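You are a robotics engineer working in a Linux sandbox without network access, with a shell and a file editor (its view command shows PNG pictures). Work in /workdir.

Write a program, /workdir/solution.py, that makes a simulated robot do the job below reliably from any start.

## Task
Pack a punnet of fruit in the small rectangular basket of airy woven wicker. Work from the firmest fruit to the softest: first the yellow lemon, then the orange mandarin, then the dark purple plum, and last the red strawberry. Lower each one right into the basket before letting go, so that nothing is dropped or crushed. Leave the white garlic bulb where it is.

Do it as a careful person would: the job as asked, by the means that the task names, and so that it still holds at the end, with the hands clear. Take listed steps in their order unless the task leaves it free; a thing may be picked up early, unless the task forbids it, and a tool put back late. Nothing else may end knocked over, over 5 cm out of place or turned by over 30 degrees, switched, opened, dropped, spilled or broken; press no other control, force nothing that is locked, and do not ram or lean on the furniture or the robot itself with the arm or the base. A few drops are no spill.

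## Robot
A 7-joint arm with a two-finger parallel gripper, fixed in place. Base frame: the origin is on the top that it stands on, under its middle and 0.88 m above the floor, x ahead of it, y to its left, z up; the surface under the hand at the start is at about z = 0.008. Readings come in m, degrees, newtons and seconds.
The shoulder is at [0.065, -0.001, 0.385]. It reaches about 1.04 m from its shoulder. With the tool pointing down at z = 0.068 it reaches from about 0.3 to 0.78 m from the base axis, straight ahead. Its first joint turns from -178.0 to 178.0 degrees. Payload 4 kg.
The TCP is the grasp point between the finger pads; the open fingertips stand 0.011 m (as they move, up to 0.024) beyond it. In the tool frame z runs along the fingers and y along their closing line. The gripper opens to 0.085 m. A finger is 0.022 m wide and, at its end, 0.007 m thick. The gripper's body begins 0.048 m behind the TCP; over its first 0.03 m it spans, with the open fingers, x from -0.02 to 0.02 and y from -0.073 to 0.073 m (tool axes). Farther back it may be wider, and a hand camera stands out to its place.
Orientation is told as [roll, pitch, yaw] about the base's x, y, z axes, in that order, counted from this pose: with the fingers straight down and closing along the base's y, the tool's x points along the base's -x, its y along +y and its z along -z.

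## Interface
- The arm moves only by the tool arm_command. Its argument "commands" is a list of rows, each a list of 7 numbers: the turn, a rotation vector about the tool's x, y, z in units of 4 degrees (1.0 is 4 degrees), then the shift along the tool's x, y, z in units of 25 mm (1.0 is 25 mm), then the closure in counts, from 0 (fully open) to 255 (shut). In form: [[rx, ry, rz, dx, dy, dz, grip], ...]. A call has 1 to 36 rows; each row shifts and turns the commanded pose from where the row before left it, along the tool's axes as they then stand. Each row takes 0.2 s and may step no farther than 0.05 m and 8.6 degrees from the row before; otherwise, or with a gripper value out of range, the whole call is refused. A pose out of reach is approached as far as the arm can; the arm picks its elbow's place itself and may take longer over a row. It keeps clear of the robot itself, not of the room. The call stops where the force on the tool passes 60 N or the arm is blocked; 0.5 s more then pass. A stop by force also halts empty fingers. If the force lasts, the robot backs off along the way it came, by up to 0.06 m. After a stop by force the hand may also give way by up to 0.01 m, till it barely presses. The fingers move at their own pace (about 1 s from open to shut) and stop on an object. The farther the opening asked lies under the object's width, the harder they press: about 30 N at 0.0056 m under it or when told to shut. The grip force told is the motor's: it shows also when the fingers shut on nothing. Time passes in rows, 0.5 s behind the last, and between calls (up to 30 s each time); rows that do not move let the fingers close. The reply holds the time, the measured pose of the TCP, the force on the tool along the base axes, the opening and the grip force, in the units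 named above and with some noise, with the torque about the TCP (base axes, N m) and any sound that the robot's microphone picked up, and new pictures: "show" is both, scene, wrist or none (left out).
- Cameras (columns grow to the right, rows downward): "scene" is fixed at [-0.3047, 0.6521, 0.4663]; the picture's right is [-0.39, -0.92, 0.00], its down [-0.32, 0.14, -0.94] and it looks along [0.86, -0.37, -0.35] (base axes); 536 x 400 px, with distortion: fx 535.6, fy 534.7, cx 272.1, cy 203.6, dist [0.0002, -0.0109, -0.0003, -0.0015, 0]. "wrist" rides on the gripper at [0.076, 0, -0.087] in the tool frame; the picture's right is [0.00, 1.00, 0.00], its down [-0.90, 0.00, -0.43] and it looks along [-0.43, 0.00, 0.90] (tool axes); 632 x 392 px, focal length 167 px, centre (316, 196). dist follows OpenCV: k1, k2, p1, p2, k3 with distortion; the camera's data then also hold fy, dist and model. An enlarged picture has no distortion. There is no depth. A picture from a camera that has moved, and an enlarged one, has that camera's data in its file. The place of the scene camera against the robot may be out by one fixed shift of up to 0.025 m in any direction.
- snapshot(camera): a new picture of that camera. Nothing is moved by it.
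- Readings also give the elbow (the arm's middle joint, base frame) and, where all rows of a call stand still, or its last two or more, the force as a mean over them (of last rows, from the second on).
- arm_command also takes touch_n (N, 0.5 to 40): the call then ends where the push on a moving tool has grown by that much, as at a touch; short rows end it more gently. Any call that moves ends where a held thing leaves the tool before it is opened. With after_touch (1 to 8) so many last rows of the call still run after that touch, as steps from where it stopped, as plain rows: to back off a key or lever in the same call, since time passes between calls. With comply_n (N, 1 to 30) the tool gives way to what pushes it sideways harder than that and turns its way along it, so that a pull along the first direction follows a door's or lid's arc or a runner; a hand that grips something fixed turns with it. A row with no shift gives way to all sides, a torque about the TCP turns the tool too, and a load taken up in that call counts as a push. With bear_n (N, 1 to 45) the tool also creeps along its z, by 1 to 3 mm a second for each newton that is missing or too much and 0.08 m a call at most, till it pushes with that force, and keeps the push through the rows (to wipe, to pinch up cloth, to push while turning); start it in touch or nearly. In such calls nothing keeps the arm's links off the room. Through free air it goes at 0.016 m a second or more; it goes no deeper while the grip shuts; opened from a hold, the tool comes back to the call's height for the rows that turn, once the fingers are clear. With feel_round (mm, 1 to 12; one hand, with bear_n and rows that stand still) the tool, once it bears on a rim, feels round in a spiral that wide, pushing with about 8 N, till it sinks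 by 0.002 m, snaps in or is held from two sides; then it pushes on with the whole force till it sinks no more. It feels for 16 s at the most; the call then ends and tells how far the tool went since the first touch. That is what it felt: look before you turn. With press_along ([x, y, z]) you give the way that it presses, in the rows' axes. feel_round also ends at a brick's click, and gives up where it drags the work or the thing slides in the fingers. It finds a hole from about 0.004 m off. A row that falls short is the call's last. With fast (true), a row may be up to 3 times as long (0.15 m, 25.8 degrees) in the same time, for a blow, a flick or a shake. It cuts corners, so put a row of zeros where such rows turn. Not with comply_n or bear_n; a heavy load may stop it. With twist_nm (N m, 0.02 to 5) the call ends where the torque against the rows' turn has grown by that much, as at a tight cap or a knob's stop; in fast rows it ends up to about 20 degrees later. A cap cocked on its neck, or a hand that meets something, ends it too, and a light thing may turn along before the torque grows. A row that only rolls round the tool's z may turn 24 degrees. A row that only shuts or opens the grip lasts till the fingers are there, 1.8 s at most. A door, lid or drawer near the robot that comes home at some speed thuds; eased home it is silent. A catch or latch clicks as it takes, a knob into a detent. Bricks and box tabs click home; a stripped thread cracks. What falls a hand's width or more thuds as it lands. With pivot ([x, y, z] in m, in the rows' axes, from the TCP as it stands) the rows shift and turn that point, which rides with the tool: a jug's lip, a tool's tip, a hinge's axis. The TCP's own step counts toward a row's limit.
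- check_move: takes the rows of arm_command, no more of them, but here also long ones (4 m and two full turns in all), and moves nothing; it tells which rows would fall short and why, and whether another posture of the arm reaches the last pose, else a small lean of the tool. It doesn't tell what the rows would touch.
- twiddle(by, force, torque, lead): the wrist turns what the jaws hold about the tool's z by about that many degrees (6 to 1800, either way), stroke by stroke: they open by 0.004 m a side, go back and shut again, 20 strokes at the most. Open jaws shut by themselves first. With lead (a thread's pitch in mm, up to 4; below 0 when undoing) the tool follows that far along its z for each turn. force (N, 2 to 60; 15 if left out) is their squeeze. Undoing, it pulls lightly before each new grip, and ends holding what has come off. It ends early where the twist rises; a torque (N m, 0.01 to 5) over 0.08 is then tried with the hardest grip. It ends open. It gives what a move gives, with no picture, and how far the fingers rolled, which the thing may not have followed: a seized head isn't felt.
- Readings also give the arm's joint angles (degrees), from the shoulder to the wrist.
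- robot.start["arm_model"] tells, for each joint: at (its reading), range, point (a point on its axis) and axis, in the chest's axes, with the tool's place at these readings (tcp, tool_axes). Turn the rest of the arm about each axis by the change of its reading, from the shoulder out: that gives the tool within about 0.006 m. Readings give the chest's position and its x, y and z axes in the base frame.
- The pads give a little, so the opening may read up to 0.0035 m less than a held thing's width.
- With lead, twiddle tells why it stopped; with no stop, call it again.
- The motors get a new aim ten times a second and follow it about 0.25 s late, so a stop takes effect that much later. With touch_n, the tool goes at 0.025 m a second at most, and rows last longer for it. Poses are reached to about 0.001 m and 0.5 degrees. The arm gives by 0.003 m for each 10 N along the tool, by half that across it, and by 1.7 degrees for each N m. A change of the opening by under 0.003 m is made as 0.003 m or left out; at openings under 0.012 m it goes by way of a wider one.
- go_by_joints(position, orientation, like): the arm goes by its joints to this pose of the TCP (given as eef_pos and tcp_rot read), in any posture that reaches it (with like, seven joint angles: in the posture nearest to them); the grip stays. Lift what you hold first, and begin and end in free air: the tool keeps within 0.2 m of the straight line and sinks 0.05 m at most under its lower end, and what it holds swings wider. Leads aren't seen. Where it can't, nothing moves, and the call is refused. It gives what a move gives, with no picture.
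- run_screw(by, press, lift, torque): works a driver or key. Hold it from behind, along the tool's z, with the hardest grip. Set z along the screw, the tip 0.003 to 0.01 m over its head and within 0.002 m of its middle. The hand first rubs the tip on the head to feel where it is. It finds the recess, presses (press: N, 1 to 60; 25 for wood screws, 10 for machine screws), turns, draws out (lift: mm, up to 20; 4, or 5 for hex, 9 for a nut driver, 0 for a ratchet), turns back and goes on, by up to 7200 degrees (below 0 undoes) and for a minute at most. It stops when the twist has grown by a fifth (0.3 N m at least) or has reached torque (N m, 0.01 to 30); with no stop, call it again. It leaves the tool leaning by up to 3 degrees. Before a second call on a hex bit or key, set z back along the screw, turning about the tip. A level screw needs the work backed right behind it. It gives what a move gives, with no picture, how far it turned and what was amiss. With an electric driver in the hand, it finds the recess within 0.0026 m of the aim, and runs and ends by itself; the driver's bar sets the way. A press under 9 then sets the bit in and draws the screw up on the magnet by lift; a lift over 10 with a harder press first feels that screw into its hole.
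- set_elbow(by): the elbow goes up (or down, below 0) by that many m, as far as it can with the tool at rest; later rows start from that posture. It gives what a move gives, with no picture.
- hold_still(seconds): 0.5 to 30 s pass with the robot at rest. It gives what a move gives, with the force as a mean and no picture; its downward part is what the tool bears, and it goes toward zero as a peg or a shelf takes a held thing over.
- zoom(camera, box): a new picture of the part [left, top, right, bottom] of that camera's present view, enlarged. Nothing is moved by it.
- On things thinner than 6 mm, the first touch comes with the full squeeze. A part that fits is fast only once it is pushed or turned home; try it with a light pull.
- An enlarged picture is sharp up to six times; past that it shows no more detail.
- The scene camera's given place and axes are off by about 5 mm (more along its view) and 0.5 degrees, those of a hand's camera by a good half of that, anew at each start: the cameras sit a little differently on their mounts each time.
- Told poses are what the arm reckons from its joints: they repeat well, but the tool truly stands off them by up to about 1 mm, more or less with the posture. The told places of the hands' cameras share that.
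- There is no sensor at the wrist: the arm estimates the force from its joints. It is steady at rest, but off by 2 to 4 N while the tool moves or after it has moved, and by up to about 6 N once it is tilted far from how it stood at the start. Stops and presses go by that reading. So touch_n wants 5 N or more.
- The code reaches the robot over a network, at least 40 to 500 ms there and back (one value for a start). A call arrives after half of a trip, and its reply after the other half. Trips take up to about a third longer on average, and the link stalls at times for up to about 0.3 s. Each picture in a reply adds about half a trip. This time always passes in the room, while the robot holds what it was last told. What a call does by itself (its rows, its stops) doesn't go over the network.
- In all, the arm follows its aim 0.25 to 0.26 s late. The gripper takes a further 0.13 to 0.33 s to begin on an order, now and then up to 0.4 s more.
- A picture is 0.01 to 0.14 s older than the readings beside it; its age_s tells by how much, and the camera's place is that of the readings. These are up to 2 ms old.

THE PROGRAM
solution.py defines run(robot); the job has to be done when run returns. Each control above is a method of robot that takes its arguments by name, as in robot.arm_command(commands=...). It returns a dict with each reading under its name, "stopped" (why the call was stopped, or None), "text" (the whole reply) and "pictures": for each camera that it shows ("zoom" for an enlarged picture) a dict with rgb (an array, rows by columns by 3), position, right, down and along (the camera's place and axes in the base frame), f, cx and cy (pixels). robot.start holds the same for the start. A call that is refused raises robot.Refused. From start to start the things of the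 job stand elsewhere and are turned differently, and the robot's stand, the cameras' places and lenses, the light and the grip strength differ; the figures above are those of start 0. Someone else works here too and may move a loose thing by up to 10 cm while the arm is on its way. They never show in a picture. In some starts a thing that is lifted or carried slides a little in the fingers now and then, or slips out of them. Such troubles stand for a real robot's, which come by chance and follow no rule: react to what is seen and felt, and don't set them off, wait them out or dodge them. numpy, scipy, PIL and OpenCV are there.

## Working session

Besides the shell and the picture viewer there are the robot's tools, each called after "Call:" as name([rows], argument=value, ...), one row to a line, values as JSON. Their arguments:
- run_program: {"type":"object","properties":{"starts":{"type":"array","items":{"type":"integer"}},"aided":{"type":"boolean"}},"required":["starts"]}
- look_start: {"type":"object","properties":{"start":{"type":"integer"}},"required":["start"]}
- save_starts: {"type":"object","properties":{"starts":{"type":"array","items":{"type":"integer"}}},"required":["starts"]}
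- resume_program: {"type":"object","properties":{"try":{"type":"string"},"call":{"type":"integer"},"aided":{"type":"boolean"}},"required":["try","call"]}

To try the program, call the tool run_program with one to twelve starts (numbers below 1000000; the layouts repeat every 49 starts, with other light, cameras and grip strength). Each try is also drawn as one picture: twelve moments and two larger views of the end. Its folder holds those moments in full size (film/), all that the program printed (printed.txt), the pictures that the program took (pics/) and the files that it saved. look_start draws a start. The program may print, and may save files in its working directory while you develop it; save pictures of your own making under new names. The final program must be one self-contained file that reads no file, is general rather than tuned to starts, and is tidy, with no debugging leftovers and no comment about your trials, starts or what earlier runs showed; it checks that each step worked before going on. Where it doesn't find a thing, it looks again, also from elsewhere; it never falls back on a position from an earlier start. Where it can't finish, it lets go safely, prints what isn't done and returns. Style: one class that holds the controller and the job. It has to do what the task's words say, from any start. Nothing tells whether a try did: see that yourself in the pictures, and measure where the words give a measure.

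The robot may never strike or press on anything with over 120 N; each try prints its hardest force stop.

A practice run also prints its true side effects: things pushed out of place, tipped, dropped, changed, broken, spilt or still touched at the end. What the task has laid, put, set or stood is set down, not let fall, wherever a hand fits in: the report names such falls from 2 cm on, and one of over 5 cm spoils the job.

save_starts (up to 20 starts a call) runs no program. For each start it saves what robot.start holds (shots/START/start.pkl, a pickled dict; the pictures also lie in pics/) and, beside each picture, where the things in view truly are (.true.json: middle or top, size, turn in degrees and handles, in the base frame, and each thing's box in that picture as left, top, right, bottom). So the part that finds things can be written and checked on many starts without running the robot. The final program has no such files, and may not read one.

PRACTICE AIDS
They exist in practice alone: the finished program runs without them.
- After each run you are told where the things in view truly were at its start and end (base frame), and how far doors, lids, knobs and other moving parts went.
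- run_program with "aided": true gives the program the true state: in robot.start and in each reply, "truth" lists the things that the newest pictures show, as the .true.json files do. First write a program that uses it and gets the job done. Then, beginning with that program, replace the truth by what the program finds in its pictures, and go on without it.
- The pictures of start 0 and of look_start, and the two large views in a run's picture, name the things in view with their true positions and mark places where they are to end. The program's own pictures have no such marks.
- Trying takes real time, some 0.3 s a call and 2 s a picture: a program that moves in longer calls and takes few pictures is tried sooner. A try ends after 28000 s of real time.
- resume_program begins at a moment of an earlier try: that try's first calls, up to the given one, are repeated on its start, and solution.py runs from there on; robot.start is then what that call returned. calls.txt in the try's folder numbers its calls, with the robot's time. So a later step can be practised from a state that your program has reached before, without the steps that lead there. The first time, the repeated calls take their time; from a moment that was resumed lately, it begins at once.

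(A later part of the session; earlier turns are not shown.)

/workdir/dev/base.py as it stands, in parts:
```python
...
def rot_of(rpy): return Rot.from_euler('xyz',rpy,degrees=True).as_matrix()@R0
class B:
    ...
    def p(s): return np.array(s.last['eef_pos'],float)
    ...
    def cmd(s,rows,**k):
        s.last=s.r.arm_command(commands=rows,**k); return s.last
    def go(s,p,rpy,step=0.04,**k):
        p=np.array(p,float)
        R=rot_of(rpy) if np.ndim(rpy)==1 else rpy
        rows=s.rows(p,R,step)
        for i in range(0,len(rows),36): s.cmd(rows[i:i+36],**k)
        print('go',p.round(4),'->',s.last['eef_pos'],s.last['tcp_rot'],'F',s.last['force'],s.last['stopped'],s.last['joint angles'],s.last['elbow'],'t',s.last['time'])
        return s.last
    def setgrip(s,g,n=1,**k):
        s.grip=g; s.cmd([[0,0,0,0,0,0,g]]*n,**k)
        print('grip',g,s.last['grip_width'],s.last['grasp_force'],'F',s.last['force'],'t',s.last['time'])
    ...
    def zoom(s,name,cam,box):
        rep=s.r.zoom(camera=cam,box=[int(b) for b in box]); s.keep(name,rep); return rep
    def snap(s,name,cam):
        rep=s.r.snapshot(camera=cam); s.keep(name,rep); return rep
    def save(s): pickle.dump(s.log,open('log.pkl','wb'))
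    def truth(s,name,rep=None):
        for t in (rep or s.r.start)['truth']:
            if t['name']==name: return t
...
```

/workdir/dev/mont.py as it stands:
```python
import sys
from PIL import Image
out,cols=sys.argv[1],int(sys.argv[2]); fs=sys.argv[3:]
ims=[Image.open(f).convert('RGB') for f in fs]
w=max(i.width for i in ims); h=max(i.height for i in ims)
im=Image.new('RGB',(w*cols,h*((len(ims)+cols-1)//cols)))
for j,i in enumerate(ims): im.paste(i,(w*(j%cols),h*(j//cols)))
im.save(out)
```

```bash
cd /workdir; cat > dev/kin.py <<'EOF'
class Kin:
    def __init__(s,start):
        m=start['arm_model']; C=np.array(start['chest axes']).T; o=np.array(start['chest position'])
        s.q0=np.radians(m['at']); s.pt=np.array(m['point'])@C.T+o; s.ax=np.array(m['axis'])@C.T
        s.ax/=np.linalg.norm(s.ax,axis=1)[:,None]
        s.tcp=C@np.array(m['tcp'])+o; s.Rt=C@np.array(m['tool_axes']).T; s.lim=np.radians(m['range'])
    def fk(s,q):
        R=np.eye(3); t=np.zeros(3); P=[];A=[]
        for i in range(7):
            P.append(R@s.pt[i]+t); A.append(R@s.ax[i])
            Ri=cv2.Rodrigues(s.ax[i]*(q[i]-s.q0[i]))[0]
            t=t+R@(s.pt[i]-Ri@s.pt[i]); R=R@Ri
        return R@s.tcp+t,R@s.Rt,np.array(P),np.array(A)
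    def swing(s,P):
        u=P[5]-P[1]; u/=np.linalg.norm(u); l=np.cross([0,0,1],u); l/=np.linalg.norm(l); up=np.cross(u,l)
        e=P[3]-P[1]; return np.arctan2(e@l,e@up)
    def ik(s,p,R,sw,q):
        q=np.array(q,float)
        def res(q):
            a,b,P,A=s.fk(q)
            return np.r_[a-p,0.3*cv2.Rodrigues(b@R.T)[0].ravel(),0.2*(s.swing(P)-sw)]
        for it in range(60):
            r=res(q)
            if np.abs(r).max()<1e-4: break
            J=np.stack([(res(q+1e-4*e)-r)/1e-4 for e in np.eye(7)],1)
            d=-np.linalg.solve(J.T@J+1e-4*np.eye(7),J.T@r); q+=d*min(1,0.4/np.abs(d).max())
        return (q+np.pi)%(2*np.pi)-np.pi,np.abs(r).max()
EOF
cat dev/base.py dev/kin.py > solution.py; cat >> solution.py <<'EOF'
def run(robot):
    b=B(robot); K=Kin(robot.start)
    def rep():
        q=np.radians(b.last['joint angles']); p,R,P,A=K.fk(q)
        print('    swing',round(np.degrees(K.swing(P))),'fk err',(p-b.p).round(4),'elbow',P[3].round(3))
    def jump(p,rpy,sw):
        q,e=K.ik(np.array(p),rot_of(rpy),np.radians(sw),np.radians([70,55,50,90,-50,70,150]))
        b.last=robot.go_by_joints(position=p,orientation=rpy,like=[float(v) for v in np.degrees(q)])
        print('jump',np.degrees(q).round(1),e,'->',b.last['joint angles'],b.last['eef_pos'],b.last['stopped'],b.last['time']); rep()
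    b.go([0.33,0.42,0.28],[0,0,0]); rep()
    jump([0.33,0.42,0.25],[0,0,-60],60)
    T={t['name']:t for t in robot.start['truth']}
    for n,w in (('lemon',0.058),('mandarin',0.062),('plum',0.048),('strawberry',0.026)):
        t=T[n]; c=np.array(t['centre']); yaw=(t['yaw']+180)%180-180
        b.go(c+[0,0,0.12],[0,0,yaw]); rep()
        tip=0.011+np.sqrt(0.05715**2-(0.0376-(0.085-w)/2)**2)-0.043
        z=max(c[2]-0.013,0.012)+tip
        b.go([c[0],c[1],z],[0,0,yaw],step=0.02); rep()
        for dw in (0.009,0.0055,0.002,-0.0015,-0.005,-0.0085):
            b.setgrip(int(round(255*(1-(w+dw)/0.085))),n=2); print('      asked',w+dw)
        b.setgrip(255,n=2)
        b.zoom(n,'wrist',[216,150,416,330])
        b.go([c[0],c[1],z+0.04],[0,0,yaw],step=0.02); print(b.last['grip_width'],b.last['grasp_force'],b.truth(n,b.snap(n,'wrist')))
        b.go([c[0],c[1],z],[0,0,yaw],step=0.02)
        b.setgrip(0)
        b.go(c+[0,0,0.12],[0,0,yaw]); print(b.truth(n,b.snap(n,'wrist')))
    b.go([0.45,0.3,0.16],[0,0,-90]); rep()
    b.last=robot.set_elbow(by=-0.05); print(b.last['text']); rep()
    b.save()
EOF
```

```text
(no output)
```

Call:
run_program(starts=[2], aided=true)

```text
start 2: the program ran to its end; ended at 99 s after 68 calls; force stops 0; side effects: strawberry broken; plum broken; mandarin broken; picture: runs/005_start2/film.png
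truly, at the start (base frame, m): lemon middle [0.243, 0.49, 0.036], turned 72.0 degrees; condiment basket middle [0.541, 0.145, 0.035], turned 5.0 degrees; mandarin middle [0.427, 0.614, 0.031], turned 161.0 degrees; plum middle [0.403, 0.524, 0.035], turned -153.0 degrees; strawberry middle [0.304, 0.357, 0.021], turned -94.0 degrees; toaster lever middle [0.359, -0.187, 0.157], slid to -0.0 (shut 0.0, open 0.076); garlic middle [0.3, 0.23, 0.023], turned -90.0 degrees; toaster middle [0.379, -0.163, 0.125], turned -40.0 degrees
truly, at the end (base frame, m): lemon middle [0.243, 0.49, 0.036], turned 71.0 degrees; condiment basket middle [0.541, 0.145, 0.035], turned 5.0 degrees; mandarin middle [0.426, 0.615, 0.031], turned 161.0 degrees; plum middle [0.404, 0.524, 0.035], turned -153.0 degrees; strawberry middle [0.305, 0.358, 0.021], turned -94.0 degrees; garlic middle [0.3, 0.23, 0.023], turned -90.0 degrees; red mug middle [0.619, 0.395, 0.058], turned -60.0 degrees; small glass middle [0.62, 0.5, 0.036], turned -90.0 degrees
truly, parts that move: toaster lever slides from 0 (shut) to 76 (open) mm: -0 at the start, -0 to -0 on the way, -0 at the end
1] -> [0.3032, 0.3575, 0.1412] [0.0, 0.1, -94.0] F [1.4, -1.1, 0.8] None [97.2, 59.3, 70.9, 110.3, -65.0, 63.9, 87.9] [0.0238, 0.3632, 0.5951] t 76.8
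    swing 55 fk err [-0.0003  0.0003 -0.0001] elbow [0.024 0.363 0.594]
go [0.304  0.357  0.0366] -> [0.3048, 0.3558, 0.0369] [-0.1, -0.2, -94.1] F [-0.1, -0.6, 2.4] None [92.7, 69.8, 60.7, 110.6, -78.6, 56.6, 94.9] [0.05, 0.397, 0.5249] t 78.7
    swing 54 fk err [ 0.0002  0.0003 -0.0001] elbow [0.05  0.397 0.525]
grip 150 0.0353 0.1 F [0.0, -0.5, 2.3] t 80.5
      asked 0.034999999999999996
grip 160 0.0313 0.0 F [0.1, -0.5, 2.4] t 82.1
      asked 0.0315
grip 171 0.0284 0.0 F [0.2, -0.5, 2.2] t 83.1
      asked 0.027999999999999997
grip 182 0.0252 1.9 F [0.1, -0.4, 2.3] t 84.2
      asked 0.024499999999999997
grip 192 0.0241 12.0 F [0.0, -0.4, 2.3] t 85.9
      asked 0.020999999999999998
grip 203 0.0216 20.9 F [0.1, -0.4, 2.7] t 87.3
      asked 0.017499999999999998
grip 255 0.0173 33.2 F [-0.1, -0.4, 2.6] t 89.3
go [0.304  0.357  0.0766] -> [0.3039, 0.3575, 0.0766] [-0.1, -0.1, -94.1] F [1.4, -0.5, -0.9] None [94.5, 65.7, 64.5, 111.0, -73.4, 59.2, 92.1] [0.039, 0.3849, 0.5518] t 90.6
0.0173 32.7 {'name': 'strawberry', 'centre': [0.304, 0.358, 0.06], 'size': [0.029, 0.026, 0.027], 'yaw': -94.0, 'tilt': 0, 'foot_top_z': [0.047, 0.073]}
go [0.304  0.357  0.0366] -> [0.3046, 0.3568, 0.0374] [-0.1, -0.1, -94.2] F [-1.5, 0.8, 5.1] None [92.9, 69.9, 61.0, 110.5, -78.7, 57.0, 94.8] [0.049, 0.397, 0.5241] t 92.0
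grip 0 0.085 0.1 F [0.4, -0.5, 0.2] t 93.9
go [0.304 0.357 0.141] -> [0.303, 0.357, 0.141] [-0.1, 0.0, -93.9] F [0.8, -0.8, 0.2] None [97.2, 59.3, 70.8, 110.3, -64.8, 63.8, 88.0] [0.0241, 0.3629, 0.595] t 95.3
{'name': 'strawberry', 'centre': [0.305, 0.358, 0.021], 'size': [0.029, 0.026, 0.027], 'yaw': -94.0, 'tilt': 0, 'foot_top_z': [0.008, 0.035]}
go [0.45 0.3  0.16] -> [0.4498, 0.3005, 0.1606] [0.2, 0.1, -90.1] F [-2.0, -0.4, 0.5] None [75.2, 60.0, 69.6, 97.6, -60.9, 68.5, 101.1] [0.163, 0.353, 0.5901] t 97.7
    swing 55 fk err [-0.0006  0.0002 -0.0001] elbow [0.163 0.353 0.59 ]
time: 98.9
eef_pos: [0.4497, 0.3005, 0.1604]
tcp_rot: [0.2, 0.1, -90.1]
force: [-0.8, -1.0, 0.4]
wrist_torque: [0.09, -0.14, -0.09]
grip_width: 0.085
grasp_force: 0.1
joint angles: [77.5, 65.8, 78.1, 97.7, -67.0, 75.9, 104.7]
elbow: [0.1539, 0.375, 0.5511]
chest position: [-0.0001, 0.0, 0.3847]
chest axes: [[1.0, 0.0, 0.0], [0.0, 1.0, 0.0], [0.0, 0.0, 1.0]]
    swing 65 fk err [-0.0008  0.0003  0.0001] elbow [0.154 0.375 0.552]
```

```bash
cd /workdir/runs/005_start2; head -n 92 printed.txt | grep -v asked | cut -c1-210; python3 /workdir/dev/mont.py /tmp/m1.png 2 pics/*_zoom.png
```

```text
go [0.33 0.42 0.28] -> [0.3299, 0.4204, 0.2803] [-0.1, 0.0, 0.0] F [0.3, -1.3, 2.4] None [28.2, 42.6, -51.9, 85.2, 34.7, 69.3, 94.7] [0.3109, 0.1262, 0.698] t 2.5
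    swing -35 fk err [ 0.0003 -0.0002 -0.0001] elbow [0.311 0.126 0.698]
jump [ 96.8  55.9  79.3  90.8 -55.5  80.7 107.8] 3.4286583444620433e-07 -> [95.9, 52.8, 74.3, 90.8, -51.7, 77.1, 105.2] [0.3297, 0.4196, 0.2498] None 9.0
    swing 55 fk err [-0.0008  0.0002 -0.0003] elbow [0.035 0.338 0.634]
go [0.243 0.49  0.156] -> [0.2434, 0.4904, 0.156] [-0.1, 0.2, -108.3] F [1.5, -2.0, 1.8] None [106.3, 67.2, 76.1, 90.8, -66.9, 76.8, 50.7] [-0.0402, 0.3774, 0.542] t 11.0
    swing 65 fk err [ 0.0004  0.0001 -0.0004] elbow [-0.04   0.377  0.542]
go [0.243  0.49   0.0428] -> [0.2434, 0.4901, 0.0428] [-0.1, 0.1, -108.1] F [0.8, -1.6, 2.2] None [104.4, 77.2, 68.6, 91.9, -77.1, 68.7, 54.6] [-0.033, 0.4009, 0.4721] t 12.9
    swing 65 fk err [0.0001 0.0001 0.0001] elbow [-0.033  0.401  0.472]
grip 54 0.0673 0.0 F [1.2, -1.1, 2.0] t 14.5
grip 64 0.0644 0.1 F [1.1, -1.1, 2.1] t 16.1
grip 75 0.0605 0.1 F [1.1, -1.3, 2.0] t 17.3
grip 86 0.0572 1.9 F [1.1, -1.1, 2.5] t 18.9
grip 96 0.0554 9.5 F [1.0, -0.9, 1.9] t 20.6
grip 106 0.0544 21.6 F [0.7, -1.7, 4.4] t 22.6
grip 255 0.0533 32.6 F [0.6, -1.9, 5.0] t 23.6
go [0.243  0.49   0.0828] -> [0.2427, 0.4897, 0.0817] [0.0, 0.1, -108.1] F [0.3, -0.7, -1.9] None [105.3, 73.7, 71.3, 92.2, -73.6, 71.4, 53.4] [-0.0381, 0.394, 0.4969] t 24.9
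0.0533 33.4 {'name': 'lemon', 'centre': [0.243, 0.49, 0.074], 'size': [0.085, 0.058, 0.056], 'yaw': 71.0, 'tilt': 0, 'foot_top_z': [0.046, 0.102]}
go [0.243  0.49   0.0428] -> [0.2432, 0.49, 0.0439] [0.0, -0.1, -108.1] F [0.7, -1.5, 2.7] None [104.4, 77.2, 68.8, 91.7, -76.8, 69.0, 54.3] [-0.033, 0.401, 0.4721] t 26.1
grip 0 0.085 0.0 F [0.0, -1.0, 3.1] t 27.6
go [0.243 0.49  0.156] -> [0.2428, 0.491, 0.1572] [0.0, -0.1, -108.1] F [-0.3, -0.3, -0.2] None [106.4, 67.2, 76.3, 90.5, -66.7, 77.2, 50.6] [-0.0398, 0.377, 0.542] t 29.0
{'name': 'lemon', 'centre': [0.243, 0.49, 0.036], 'size': [0.085, 0.058, 0.056], 'yaw': 71.0, 'tilt': 0, 'foot_top_z': [0.008, 0.064]}
go [0.427 0.614 0.151] -> [0.4258, 0.6146, 0.151] [0.2, -0.1, -19.0] F [0.2, -1.0, 1.6] None [69.4, 77.2, 59.5, 26.5, -57.2, 88.5, 114.2] [0.2129, 0.3819, 0.473] t 33.0
    swing 56 fk err [-0.0001  0.0001 -0.0003] elbow [0.213 0.382 0.473]
go [0.427  0.614  0.0368] -> [0.4275, 0.6131, 0.0362] [-0.1, 0.0, -19.0] F [-0.3, -0.4, 1.9] None [69.5, 86.0, 58.3, 27.7, -59.6, 79.5, 115.2] [0.215, 0.391, 0.4079] t 34.8
    swing 56 fk err [0.     0.0007 0.0004] elbow [0.215 0.391 0.409]
grip 42 0.0709 0.0 F [-0.1, -0.6, 1.0] t 37.0
grip 53 0.068 0.2 F [-0.1, -0.6, 1.1] t 38.1
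grip 63 0.0641 0.4 F [-0.1, -0.6, 1.0] t 39.6
grip 74 0.0587 23.0 F [-0.3, -0.8, 2.2] t 40.7
grip 84 0.0601 9.1 F [-0.6, -1.2, 2.9] t 43.0
grip 94 0.0583 23.0 F [-0.8, -1.4, 3.3] t 44.5
grip 255 0.0544 31.4 F [-1.2, -1.8, 5.1] t 46.0
go [0.427  0.614  0.0768] -> [0.4265, 0.6145, 0.0753] [-0.2, -0.1, -19.0] F [0.0, -0.3, -2.1] None [69.9, 83.3, 61.0, 27.7, -60.9, 83.2, 115.2] [0.2121, 0.39, 0.428] t 47.3
0.0544 30.2 {'name': 'mandarin', 'centre': [0.426, 0.615, 0.068], 'size': [0.062, 0.062, 0.046], 'yaw': 161.0, 'tilt': 0, 'foot_top_z': [0.045, 0.091]}
go [0.427  0.614  0.0368] -> [0.4273, 0.6145, 0.0382] [0.2, 0.5, -19.0] F [0.4, -0.9, 5.7] None [69.4, 86.1, 59.3, 27.7, -61.1, 79.9, 115.7] [0.216, 0.3899, 0.4079] t 48.5
grip 0 0.0853 0.1 F [-0.2, -0.6, 0.4] t 50.1
go [0.427 0.614 0.151] -> [0.4272, 0.6137, 0.1504] [0.1, -0.3, -19.1] F [0.7, -0.1, 0.9] None [69.5, 77.5, 61.2, 26.5, -58.6, 88.8, 114.4] [0.212, 0.383, 0.4701] t 51.4
{'name': 'mandarin', 'centre': [0.426, 0.615, 0.031], 'size': [0.062, 0.062, 0.046], 'yaw': 161.0, 'tilt': 0, 'foot_top_z': [0.008, 0.054]}
go [0.403 0.524 0.155] -> [0.4025, 0.5251, 0.156] [0.2, 0.1, -153.1] F [1.8, 0.2, 2.0] None [83.6, 73.4, 75.5, 63.7, -68.4, 84.8, 3.9] [0.115, 0.4008, 0.4991] t 55.9
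    swing 69 fk err [ 0.0006 -0.0002 -0.0001] elbow [0.115 0.401 0.499]
go [0.403  0.524  0.0439] -> [0.4027, 0.5237, 0.0435] [-0.1, -0.3, -152.9] F [-0.5, -1.7, 1.5] None [82.8, 82.3, 70.6, 65.1, -74.5, 76.3, 6.1] [0.1219, 0.4131, 0.4349] t 57.7
    swing 69 fk err [ 0.0002 -0.0003  0.0001] elbow [0.122 0.413 0.435]
grip 84 0.0572 0.0 F [-0.3, -1.9, 1.5] t 59.4
grip 94 0.054 0.0 F [-1.1, -1.9, 0.9] t 60.4
grip 105 0.05 0.0 F [-1.1, -2.0, 0.9] t 61.5
grip 116 0.0468 1.3 F [-1.2, -1.9, 1.3] t 63.0
grip 126 0.0454 6.5 F [-1.4, -2.4, 3.5] t 65.0
grip 137 0.0425 12.9 F [-1.4, -2.4, 3.6] t 67.0
grip 255 0.0335 31.0 F [-2.0, -2.9, 5.9] t 68.4
go [0.403  0.524  0.0839] -> [0.403, 0.5239, 0.0821] [0.1, 0.0, -152.9] F [0.7, -0.9, -1.5] None [83.2, 78.6, 71.3, 65.4, -71.4, 78.3, 5.5] [0.119, 0.41, 0.4619] t 69.7
0.0302 30.7 {'name': 'plum', 'centre': [0.403, 0.524, 0.07], 'size': [0.051, 0.048, 0.053], 'yaw': -153.0, 'tilt': 0, 'foot_top_z': [0.043, 0.097]}
go [0.403  0.524  0.0439] -> [0.4035, 0.5245, 0.046] [0.0, 0.0, -152.9] F [1.1, -0.2, 5.7] None [82.9, 81.9, 70.2, 65.2, -74.0, 75.8, 6.0] [0.1211, 0.4129, 0.4379] t 71.0
grip 0 0.0853 0.1 F [0.8, -0.2, 2.0] t 72.8
go [0.403 0.524 0.155] -> [0.403, 0.5237, 0.1558] [-0.2, 0.0, -153.0] F [0.0, 0.0, -0.3] None [83.4, 73.1, 75.0, 64.1, -68.3, 84.5, 4.4] [0.116, 0.401, 0.5009] t 74.2
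{'name': 'plum', 'centre': [0.404, 0.524, 0.035], 'size': [0.051, 0.048, 0.053], 'yaw': -153.0, 'tilt': 0, 'foot_top_z': [0.008, 0.061]}
go [0.304 0.357 0.141] -> [0.3032, 0.3575, 0.1412] [0.0, 0.1, -94.0] F [1.4, -1.1, 0.8] None [97.2, 59.3, 70.9, 110.3, -65.0, 63.9, 87.9] [0.0238, 0.3632, 0.5951] t 76.8
    swing 55 fk err [-0.0003  0.0003 -0.0001] elbow [0.024 0.363 0.594]
go [0.304  0.357  0.0366] -> [0.3048, 0.3558, 0.0369] [-0.1, -0.2, -94.1] F [-0.1, -0.6, 2.4] None [92.7, 69.8, 60.7, 110.6, -78.6, 56.6, 94.9] [0.05, 0.397, 0.5249] t 78.7
    swing 54 fk err [ 0.0002  0.0003 -0.0001] elbow [0.05  0.397 0.525]
grip 150 0.0353 0.1 F [0.0, -0.5, 2.3] t 80.5
grip 160 0.0313 0.0 F [0.1, -0.5, 2.4] t 82.1
grip 171 0.0284 0.0 F [0.2, -0.5, 2.2] t 83.1
grip 182 0.0252 1.9 F [0.1, -0.4, 2.3] t 84.2
grip 192 0.0241 12.0 F [0.0, -0.4, 2.3] t 85.9
grip 203 0.0216 20.9 F [0.1, -0.4, 2.7] t 87.3
grip 255 0.0173 33.2 F [-0.1, -0.4, 2.6] t 89.3
go [0.304  0.357  0.0766] -> [0.3039, 0.3575, 0.0766] [-0.1, -0.1, -94.1] F [1.4, -0.5, -0.9] None [94.5, 65.7, 64.5, 111.0, -73.4, 59.2, 92.1] [0.039, 0.3849, 0.5518] t 90.6
0.0173 32.7 {'name': 'strawberry', 'centre': [0.304, 0.358, 0.06], 'size': [0.029, 0.026, 0.027], 'yaw': -94.0, 'tilt': 0, 'foot_top_z': [0.047, 0.073]}
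```

View /tmp/m1.png

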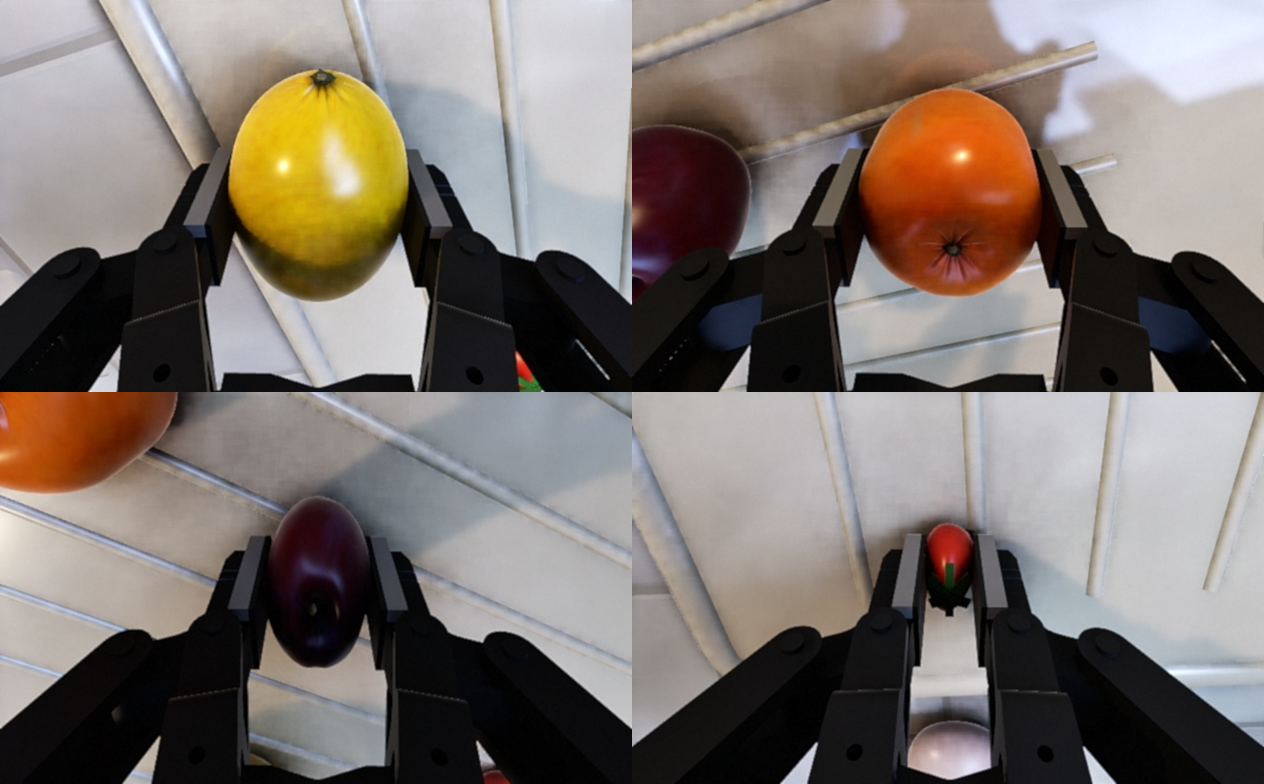

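```bash
cd /workdir; cat dev/base.py dev/kin.py > solution.py; cat >> solution.py <<'EOF'
import io,contextlib
def run(robot):
    b=B(robot); K=Kin(robot.start)
    def go(*a,**k):
        with contextlib.redirect_stdout(io.StringIO()): b.go(*a,**k)
    lev={(0.182,0.5119):0.002,(0.3589,0.1126):0.003,(0.4691,0.2168):0.004,(0.3691,0.0729):0.005,(0.3663,0.3208):0.006,(0.3258,0.3259):0.0075}
    key=min(lev,key=lambda k:np.hypot(k[0]-b.p[0],k[1]-b.p[1])); d=lev[key]
    go([0.33,0.42,0.28],[0,0,0])
    q,e=K.ik(np.array([0.33,0.42,0.25]),rot_of([0,0,-90]),np.radians(60),np.radians([70,55,50,90,-50,70,150]))
    b.last=robot.go_by_joints(position=[0.33,0.42,0.25],orientation=[0,0,-90],like=[float(v) for v in np.degrees(q)])
    T={t['name']:t for t in b.snap('a','wrist')['truth']}
    rd=lambda: (b.last['grip_width'],b.last['grasp_force'])
    for n,w in (('lemon',0.058),('mandarin',0.062),('plum',0.048),('strawberry',0.026)):
        t=T[n]; c=np.array(t['centre']); yaw=(t['yaw']+180)%180-180
        go(c+[0,0,0.12],[0,0,yaw])
        c=np.array(b.truth(n,b.snap(n,'wrist'))['centre'])
        go(c+[0,0,0.12],[0,0,yaw])
        tip=0.011+np.sqrt(0.05715**2-(0.0376-(0.085-w)/2)**2)-0.043
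        z=max(c[2]-0.013,0.012)+tip
        b.grip=int(round(255*(1-(w+0.012)/0.085)))
        go([c[0],c[1],z],[0,0,yaw],step=0.02)
        b.grip=int(round(255*(1-(w-d)/0.085))); out=[rd()]
        b.cmd([[0]*6+[b.grip]]); out.append(rd())
        for k in range(2): b.last=robot.hold_still(seconds=0.5); out.append(rd())
        go([c[0],c[1],z+0.03],[0,0,yaw],step=0.02); out.append(rd())
        b.last=robot.hold_still(seconds=4); out.append(rd())
        print(d,n,round(0.085*(1-b.grip/255),4),*out,'rise',round(b.truth(n,b.snap(n,'wrist'))['centre'][2]-c[2]-(b.p[2]-z),4))
        go([c[0],c[1],z+0.001],[0,0,yaw],step=0.02)
        b.grip=int(round(255*(1-(w+0.012)/0.085))); b.cmd([[0]*6+[b.grip]])
        go(c+[0,0,0.12],[0,0,yaw])
EOF
```

```text
(no output)
```

Call:
run_program(starts=[0,2,4,5,9,11], aided=true)

```text
start 0: the program ran to its end; ended at 88 s after 55 calls; force stops 0; side effects: none; picture: runs/006_start0/film.png
truly, at the start (base frame, m): lemon middle [0.405, 0.503, 0.036], turned 131.0 degrees; condiment basket middle [0.565, 0.173, 0.035], turned -157.0 degrees; mandarin middle [0.435, 0.642, 0.031], turned 16.0 degrees; plum middle [0.287, 0.554, 0.035], turned 84.0 degrees; strawberry middle [0.318, 0.356, 0.021], turned 24.0 degrees; garlic middle [0.3, 0.23, 0.023], turned -90.0 degrees
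truly, at the end (base frame, m): lemon middle [0.405, 0.503, 0.036], turned 131.0 degrees; condiment basket middle [0.565, 0.173, 0.035], turned -157.0 degrees; mandarin middle [0.436, 0.64, 0.031], turned 15.0 degrees; plum middle [0.286, 0.553, 0.035], turned 85.0 degrees; strawberry middle [0.318, 0.356, 0.021], turned 24.0 degrees; garlic middle [0.3, 0.23, 0.023], turned -90.0 degrees; red mug middle [0.619, 0.395, 0.058], turned -60.0 degrees; small glass middle [0.62, 0.5, 0.036], turned -90.0 degrees
0.002 lemon 0.056 (0.0704, 0.0) (0.0592, 0.0) (0.0573, 2.1) (0.0573, 2.0) (0.0573, 1.8) (0.0573, 2.0) rise 0.0003
0.002 mandarin 0.06 (0.0747, 0.1) (0.0595, 0.1) (0.0595, 0.0) (0.0595, 0.1) (0.0595, 0.0) (0.0595, 0.0) rise -0.0285
0.002 plum 0.046 (0.0601, 0.1) (0.0468, 1.1) (0.0468, 1.8) (0.0468, 1.2) (0.0468, 1.3) (0.0468, 1.1) rise 0.0003
0.002 strawberry 0.024 (0.0384, 0.0) (0.0335, 0.0) (0.0239, 0.4) (0.0239, 0.3) (0.0239, 0.2) (0.0239, 0.4) rise -0.0002

start 2: the program ran to its end; ended at 86 s after 55 calls; force stops 0; side effects: none; picture: runs/006_start2/film.png
truly, at the start (base frame, m): lemon middle [0.243, 0.49, 0.036], turned 72.0 degrees; condiment basket middle [0.541, 0.145, 0.035], turned 5.0 degrees; mandarin middle [0.427, 0.614, 0.031], turned 161.0 degrees; plum middle [0.403, 0.524, 0.035], turned -153.0 degrees; strawberry middle [0.304, 0.357, 0.021], turned -94.0 degrees; toaster lever middle [0.359, -0.187, 0.157], slid to -0.0 (shut 0.0, open 0.076); garlic middle [0.3, 0.23, 0.023], turned -90.0 degrees; toaster middle [0.379, -0.163, 0.125], turned -40.0 degrees
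truly, at the end (base frame, m): lemon middle [0.243, 0.49, 0.036], turned 71.0 degrees; condiment basket middle [0.541, 0.145, 0.035], turned 5.0 degrees; mandarin middle [0.428, 0.615, 0.031], turned 162.0 degrees; plum middle [0.403, 0.524, 0.035], turned -153.0 degrees; strawberry middle [0.304, 0.358, 0.021], turned -94.0 degrees; garlic middle [0.3, 0.23, 0.023], turned -90.0 degrees; red mug middle [0.619, 0.395, 0.058], turned -60.0 degrees; small glass middle [0.62, 0.5, 0.036], turned -90.0 degrees
truly, parts that move: toaster lever slides from 0 (shut) to 76 (open) mm: -0 at the start, -0 to -0 on the way, -0 at the end
0.003 lemon 0.055 (0.0706, 0.1) (0.0562, 5.6) (0.0562, 5.4) (0.0562, 6.1) (0.0562, 5.5) (0.0562, 5.0) rise 0.0
0.003 mandarin 0.059 (0.0745, 0.0) (0.0605, 5.6) (0.0605, 5.8) (0.0605, 5.7) (0.0605, 5.3) (0.0605, 5.2) rise 0.0003
0.003 plum 0.045 (0.0601, 0.1) (0.0461, 2.7) (0.0461, 3.2) (0.0461, 3.4) (0.0461, 2.5) (0.0461, 3.4) rise -0.001
0.003 strawberry 0.023 (0.0385, 0.1) (0.0245, 4.5) (0.0245, 4.7) (0.0245, 5.2) (0.0245, 5.1) (0.0245, 4.7) rise 0.0001

start 4: the program ran to its end; ended at 93 s after 55 calls; force stops 0; side effects: none; picture: runs/006_start4/film.png
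truly, at the start (base frame, m): lemon middle [0.509, 0.359, 0.036], turned -98.0 degrees; condiment basket middle [0.574, 0.15, 0.035], turned -170.0 degrees; mandarin middle [0.432, 0.608, 0.031], turned -128.0 degrees; plum middle [0.258, 0.417, 0.035], turned -33.0 degrees; strawberry middle [0.41, 0.348, 0.021], turned -39.0 degrees; garlic middle [0.3, 0.23, 0.023], turned -90.0 degrees; red mug middle [0.619, 0.395, 0.058], turned -60.0 degrees; small glass middle [0.62, 0.5, 0.036], turned -90.0 degrees; toaster middle [0.379, -0.163, 0.125], turned -40.0 degrees
truly, at the end (base frame, m): lemon middle [0.509, 0.359, 0.036], turned -98.0 degrees; condiment basket middle [0.574, 0.15, 0.035], turned -170.0 degrees; mandarin middle [0.432, 0.608, 0.031], turned -128.0 degrees; plum middle [0.259, 0.418, 0.035], turned -33.0 degrees; strawberry middle [0.411, 0.348, 0.021], turned -39.0 degrees; garlic middle [0.3, 0.23, 0.023], turned -90.0 degrees; red mug middle [0.619, 0.395, 0.058], turned -60.0 degrees; small glass middle [0.62, 0.5, 0.036], turned -90.0 degrees
0.004 lemon 0.054 (0.0704, 0.0) (0.0561, 5.4) (0.0561, 4.9) (0.0561, 5.3) (0.0561, 5.3) (0.0561, 4.9) rise -0.0002
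0.004 mandarin 0.058 (0.0747, 0.1) (0.0601, 7.6) (0.0601, 7.2) (0.0601, 8.1) (0.0601, 7.3) (0.0601, 7.7) rise -0.0001
0.004 plum 0.044 (0.0605, 0.0) (0.0459, 3.5) (0.0459, 4.0) (0.0459, 3.9) (0.0459, 3.6) (0.0459, 3.7) rise 0.0004
0.004 strawberry 0.022 (0.0384, 0.0) (0.0245, 5.7) (0.0245, 5.6) (0.0245, 6.0) (0.0245, 6.2) (0.0245, 5.8) rise 0.0003

start 5: the program ran to its end; ended at 87 s after 55 calls; force stops 0; side effects: none; picture: runs/006_start5/film.png
truly, at the start (base frame, m): lemon middle [0.314, 0.611, 0.036], turned -127.0 degrees; condiment basket middle [0.484, 0.196, 0.035], turned 3.0 degrees; mandarin middle [0.381, 0.388, 0.031], turned -167.0 degrees; plum middle [0.481, 0.415, 0.035], turned 126.0 degrees; strawberry middle [0.535, 0.664, 0.021], turned 61.0 degrees; toaster lever middle [0.359, -0.187, 0.157], slid to -0.0 (shut 0.0, open 0.076); toaster middle [0.379, -0.163, 0.125], turned -40.0 degrees; garlic middle [0.3, 0.23, 0.023], turned -90.0 degrees; toaster board middle [0.365, -0.18, 0.015], turned -130.0 degrees
truly, at the end (base frame, m): lemon middle [0.315, 0.612, 0.036], turned -126.0 degrees; condiment basket middle [0.484, 0.196, 0.035], turned 3.0 degrees; mandarin middle [0.382, 0.388, 0.031], turned -167.0 degrees; plum middle [0.48, 0.414, 0.035], turned 127.0 degrees; strawberry middle [0.535, 0.664, 0.021], turned 61.0 degrees; small glass middle [0.62, 0.5, 0.036], turned -90.0 degrees; red mug middle [0.619, 0.395, 0.058], turned -60.0 degrees; garlic middle [0.3, 0.23, 0.023], turned -90.0 degrees
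truly, parts that move: toaster lever slides from 0 (shut) to 76 (open) mm: -0 at the start, -0 to -0 on the way, -0 at the end
0.005 lemon 0.053 (0.0705, 0.0) (0.0557, 7.5) (0.0553, 10.5) (0.0553, 10.2) (0.0553, 9.7) (0.0553, 10.0) rise -0.0011
0.005 mandarin 0.057 (0.0745, 0.0) (0.0597, 10.5) (0.0597, 10.9) (0.0597, 10.4) (0.0597, 9.7) (0.0597, 9.6) rise 0.0003
0.005 plum 0.043 (0.0608, 0.0) (0.0452, 6.0) (0.0452, 6.9) (0.0452, 5.8) (0.0452, 6.3) (0.0452, 6.2) rise -0.0007
0.005 strawberry 0.021 (0.0384, 0.0) (0.0213, 0.0) (0.0213, 0.0) (0.0213, 0.1) (0.0213, 0.1) (0.0213, 0.0) rise -0.099

start 9: the program ran to its end; ended at 97 s after 55 calls; force stops 0; side effects: none; picture: runs/006_start9/film.png
truly, at the start (base frame, m): lemon middle [0.46, 0.356, 0.036], turned 174.0 degrees; condiment basket middle [0.541, 0.184, 0.035], turned 3.0 degrees; mandarin middle [0.244, 0.548, 0.031], turned 165.0 degrees; plum middle [0.28, 0.387, 0.035], turned 139.0 degrees; strawberry middle [0.376, 0.547, 0.021], turned -72.0 degrees; garlic middle [0.3, 0.23, 0.023], turned -90.0 degrees; red mug middle [0.619, 0.395, 0.058], turned -60.0 degrees; small glass middle [0.62, 0.5, 0.036], turned -90.0 degrees
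truly, at the end (base frame, m): lemon middle [0.46, 0.356, 0.036], turned 175.0 degrees; condiment basket middle [0.541, 0.184, 0.035], turned 3.0 degrees; mandarin middle [0.244, 0.549, 0.031], turned 165.0 degrees; plum middle [0.28, 0.386, 0.035], turned 140.0 degrees; strawberry middle [0.405, 0.591, 0.021], turned -81.0 degrees; small glass middle [0.62, 0.5, 0.036], turned -90.0 degrees; red mug middle [0.619, 0.395, 0.058], turned -60.0 degrees; garlic middle [0.3, 0.23, 0.023], turned -90.0 degrees
0.006 lemon 0.052 (0.0704, 0.1) (0.0552, 11.5) (0.0552, 11.2) (0.0552, 11.5) (0.0552, 10.9) (0.0552, 10.5) rise -0.0012
0.006 mandarin 0.056 (0.0744, 0.0) (0.0592, 11.3) (0.0592, 11.3) (0.0592, 11.9) (0.0592, 11.2) (0.0592, 11.1) rise 0.0004
0.006 plum 0.042 (0.0605, 0.0) (0.0449, 8.4) (0.0449, 9.0) (0.0449, 9.3) (0.0449, 8.9) (0.0449, 8.4) rise -0.0013
0.006 strawberry 0.02 (0.0376, 0.0) (0.0196, 0.1) (0.0196, 0.1) (0.0196, 0.1) (0.0196, 0.1) (0.0196, 0.0) rise -0.0298

start 11: the program ran to its end; ended at 87 s after 55 calls; force stops 0; side effects: none; picture: runs/006_start11/film.png
truly, at the start (base frame, m): lemon middle [0.486, 0.376, 0.036], turned -24.0 degrees; condiment basket middle [0.593, 0.187, 0.035], turned 9.0 degrees; mandarin middle [0.256, 0.557, 0.031], turned 74.0 degrees; plum middle [0.472, 0.521, 0.035], turned -62.0 degrees; strawberry middle [0.364, 0.649, 0.021], turned -149.0 degrees; garlic middle [0.3, 0.23, 0.023], turned -90.0 degrees; red mug middle [0.619, 0.395, 0.058], turned -60.0 degrees; small glass middle [0.62, 0.5, 0.036], turned -90.0 degrees
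truly, at the end (base frame, m): lemon middle [0.485, 0.376, 0.036], turned -23.0 degrees; condiment basket middle [0.593, 0.187, 0.035], turned 9.0 degrees; mandarin middle [0.257, 0.557, 0.031], turned 73.0 degrees; plum middle [0.472, 0.521, 0.035], turned -61.0 degrees; strawberry middle [0.364, 0.649, 0.021], turned -148.0 degrees; small glass middle [0.62, 0.5, 0.036], turned -90.0 degrees; red mug middle [0.619, 0.395, 0.058], turned -60.0 degrees; sink plug middle [0.24, 0.965, 0.021], turned -90.0 degrees; garlic middle [0.3, 0.23, 0.023], turned -90.0 degrees
0.0075 lemon 0.0503 (0.0704, 0.0) (0.0552, 13.0) (0.0552, 13.0) (0.0552, 12.9) (0.0547, 12.6) (0.0547, 12.3) rise -0.0014
0.0075 mandarin 0.0543 (0.0741, 0.1) (0.0592, 13.9) (0.0592, 13.7) (0.0592, 14.0) (0.0592, 13.4) (0.0592, 13.2) rise 0.0001
0.0075 plum 0.0403 (0.0601, 0.1) (0.0444, 10.6) (0.0444, 10.4) (0.0444, 10.6) (0.0444, 10.7) (0.0444, 10.7) rise -0.0009
0.0075 strawberry 0.0183 (0.0384, 0.0) (0.0237, 14.2) (0.0237, 14.4) (0.0237, 14.3) (0.0237, 14.4) (0.0237, 13.8) rise -0.0008
```

```bash
cd /workdir; cat dev/base.py dev/kin.py > solution.py; cat >> solution.py <<'EOF'
import io,contextlib
def run(robot):
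    b=B(robot); K=Kin(robot.start)
    def go(*a,**k):
        with contextlib.redirect_stdout(io.StringIO()): b.go(*a,**k)
        if b.last['stopped']: print(b.last['stopped'])
    go([0.33,0.42,0.28],[0,0,0])
    q,e=K.ik(np.array([0.33,0.42,0.25]),rot_of([0,0,-90]),np.radians(70),np.radians([70,55,50,90,-50,70,150]))
    b.last=robot.go_by_joints(position=[0.33,0.42,0.25],orientation=[0,0,-90],like=[float(v) for v in np.degrees(q)])
    b.zoom('cal','wrist',[216,190,416,330])
    def bk():
        t=b.truth('condiment basket',robot.snapshot(camera='scene')); a=np.radians(t['yaw'])
        return np.array(t['centre'])*[1,1,0],np.array([np.cos(a),np.sin(a),0]),np.array([-np.sin(a),np.cos(a),0]),t
    c,u,v,t=bk()
    go([0.45,0.3,0.16],[0,0,-90])
    b.grip=69; w=0.062
    tip=0.011+np.sqrt(0.05715**2-(0.0376-(0.085-w)/2)**2)-0.043
    b.go(c+[0,0,0.13],[0,0,t['yaw']-90])
    sg=-1
    for zt,exp in ((0.062,0.012),(0.05,0.013),(0.04,0.013),(0.035,0.014),(0.03,0.015),(0.026,0.022),(0.02,0.03),(0.013,0.032)):
        c,u,v,t=bk(); rpy=[0,0,t['yaw']-90]; Z=np.array([0,0,zt+tip])
        go(c+Z,rpy); s=0.125-0.031-exp+0.003
        go(c+Z+sg*u*(s-0.025),rpy); go(c+Z+sg*u*s,rpy,step=0.003); b.last=robot.hold_still(seconds=0.5)
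        c2,u,v,t=bk()
        print('tip z',round(b.p[2]-tip,4),'w',b.last['grip_width'],'moved',round((c2-c)@u*sg,4),'pad face to outer end',round(0.125-sg*(b.p-c2)@u-0.031,4),t['yaw'],t['tilt'],b.last['force'])
        go(c2+Z,rpy); sg=-sg
    for zt in (0.055,0.035,0.013):
        c,u,v,t=bk(); rpy=[0,0,t['yaw']-90]; Z=np.array([0,0,zt+tip])
        go(c+Z,rpy); s=0.055-0.011+0.002
        go(c+Z+sg*v*s,rpy,step=0.003); b.last=robot.hold_still(seconds=0.5)
        c2,u,v,t=bk()
        print('side: tip z',round(b.p[2]-tip,4),'moved',round((c2-c)@v*sg,4),'axis to outer side',round(0.055-sg*(b.p-c2)@v,4),t['yaw'],t['tilt'],b.last['force'])
        go(c2+Z,rpy); sg=-sg
    c,u,v,t=bk()
    go(c+[0,0,tip+0.015],rpy); print(b.last['force'])
    b.go(c+[0,0,tip-0.005],rpy,step=0.001,touch_n=5); print('floor',b.p[2]-tip)
    go(c+[0,0,0.13],rpy); go([0.4,0.45,0.14],rpy); go([0.4,0.45,tip+0.02],rpy); print(b.last['force'])
    b.go([0.4,0.45,tip],rpy,step=0.001,touch_n=5); print('board',b.p[2]-tip)
    go([0.4,0.45,0.14],rpy)
    b.save()
EOF
```

```text
(no output)
```

Call:
run_program(starts=[2], aided=true)

```text
start 2: the program ran to its end; ended at 113 s after 88 calls; force stops 0; side effects: none; picture: runs/007_start2/film.png
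truly, at the start (base frame, m): lemon middle [0.243, 0.49, 0.036], turned 72.0 degrees; condiment basket middle [0.541, 0.145, 0.035], turned 5.0 degrees; mandarin middle [0.427, 0.614, 0.031], turned 161.0 degrees; plum middle [0.403, 0.524, 0.035], turned -153.0 degrees; strawberry middle [0.304, 0.357, 0.021], turned -94.0 degrees; toaster lever middle [0.359, -0.187, 0.157], slid to -0.0 (shut 0.0, open 0.076); garlic middle [0.3, 0.23, 0.023], turned -90.0 degrees; toaster middle [0.379, -0.163, 0.125], turned -40.0 degrees
truly, at the end (base frame, m): lemon middle [0.243, 0.49, 0.036], turned 72.0 degrees; condiment basket middle [0.54, 0.135, 0.035], turned 5.0 degrees; mandarin middle [0.427, 0.614, 0.031], turned 161.0 degrees; plum middle [0.403, 0.524, 0.035], turned -153.0 degrees; strawberry middle [0.304, 0.357, 0.021], turned -94.0 degrees; red mug middle [0.619, 0.395, 0.058], turned -60.0 degrees; small glass middle [0.62, 0.5, 0.036], turned -90.0 degrees; garlic middle [0.3, 0.23, 0.023], turned -90.0 degrees
truly, parts that move: toaster lever slides from 0 (shut) to 76 (open) mm: -0 at the start, -0 to -0 on the way, -0 at the end
go [0.541 0.145 0.13 ] -> [0.5409, 0.1437, 0.1311] [0.1, -0.2, -85.4] F [-1.2, -1.1, 1.1] None [54.4, 66.7, 72.6, 96.1, -67.4, 71.4, 129.1] [0.295, 0.3097, 0.545] t 13.9
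tip z 0.063 w 0.0623 moved 0.0081 pad face to outer end 0.0166 5.0 0 [2.9, -0.6, 2.3]
tip z 0.0501 w 0.0623 moved 0.0081 pad face to outer end 0.0176 5.0 0 [-2.2, -0.6, 0.3]
tip z 0.0399 w 0.0623 moved 0.0081 pad face to outer end 0.0176 5.0 0 [1.0, 0.6, 0.8]
tip z 0.0358 w 0.0623 moved 0.0071 pad face to outer end 0.0183 5.0 0 [-0.3, -0.5, 0.8]
tip z 0.0309 w 0.0623 moved 0.0071 pad face to outer end 0.0196 5.0 0 [2.9, -1.1, 4.4]
tip z 0.0278 w 0.0623 moved 0.0061 pad face to outer end 0.0251 5.0 0 [-2.1, 0.0, 3.2]
tip z 0.0198 w 0.0623 moved 0.0081 pad face to outer end 0.0358 5.0 0 [1.0, -0.1, 0.7]
tip z 0.0143 w 0.0623 moved 0.0081 pad face to outer end 0.0357 5.0 0 [-0.8, -1.1, 1.0]
side: tip z 0.0544 moved 0.0061 axis to outer side 0.0155 5.0 0 [-0.2, 1.5, 0.9]
side: tip z 0.0354 moved 0.0061 axis to outer side 0.0149 5.0 0 [1.3, -1.8, 1.2]
side: tip z 0.013 moved 0.01 axis to outer side 0.02 5.0 0 [-0.6, 0.7, 0.0]
[0.8, 0.1, 0.4]
go [0.54   0.135  0.0138] -> [0.5396, 0.1355, 0.0223] [0.1, -0.1, -85.2] F [-0.1, 0.4, 2.1] stopped in row 15: the force on the tool changed by as much as was asked; the commanded pose now lies on the row's line, as far along as the tool got [50.9, 76.1, 63.8, 97.0, -78.0, 62.9, 134.8] [0.3258, 0.3119, 0.48] t 102.6
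floor 0.003457965225612772
[0.9, -0.6, 1.3]
go [0.4    0.45   0.0188] -> [0.4002, 0.4505, 0.0263] [0.0, 0.1, -84.9] F [-0.7, 1.1, 3.8] stopped in row 16: the force on the tool changed by as much as was asked; the commanded pose now lies on the row's line, as far along as the tool got [83.9, 79.1, 65.7, 81.9, -74.9, 68.1, 87.8] [0.1131, 0.411, 0.459] t 111.4
board 0.007457965225612772
```

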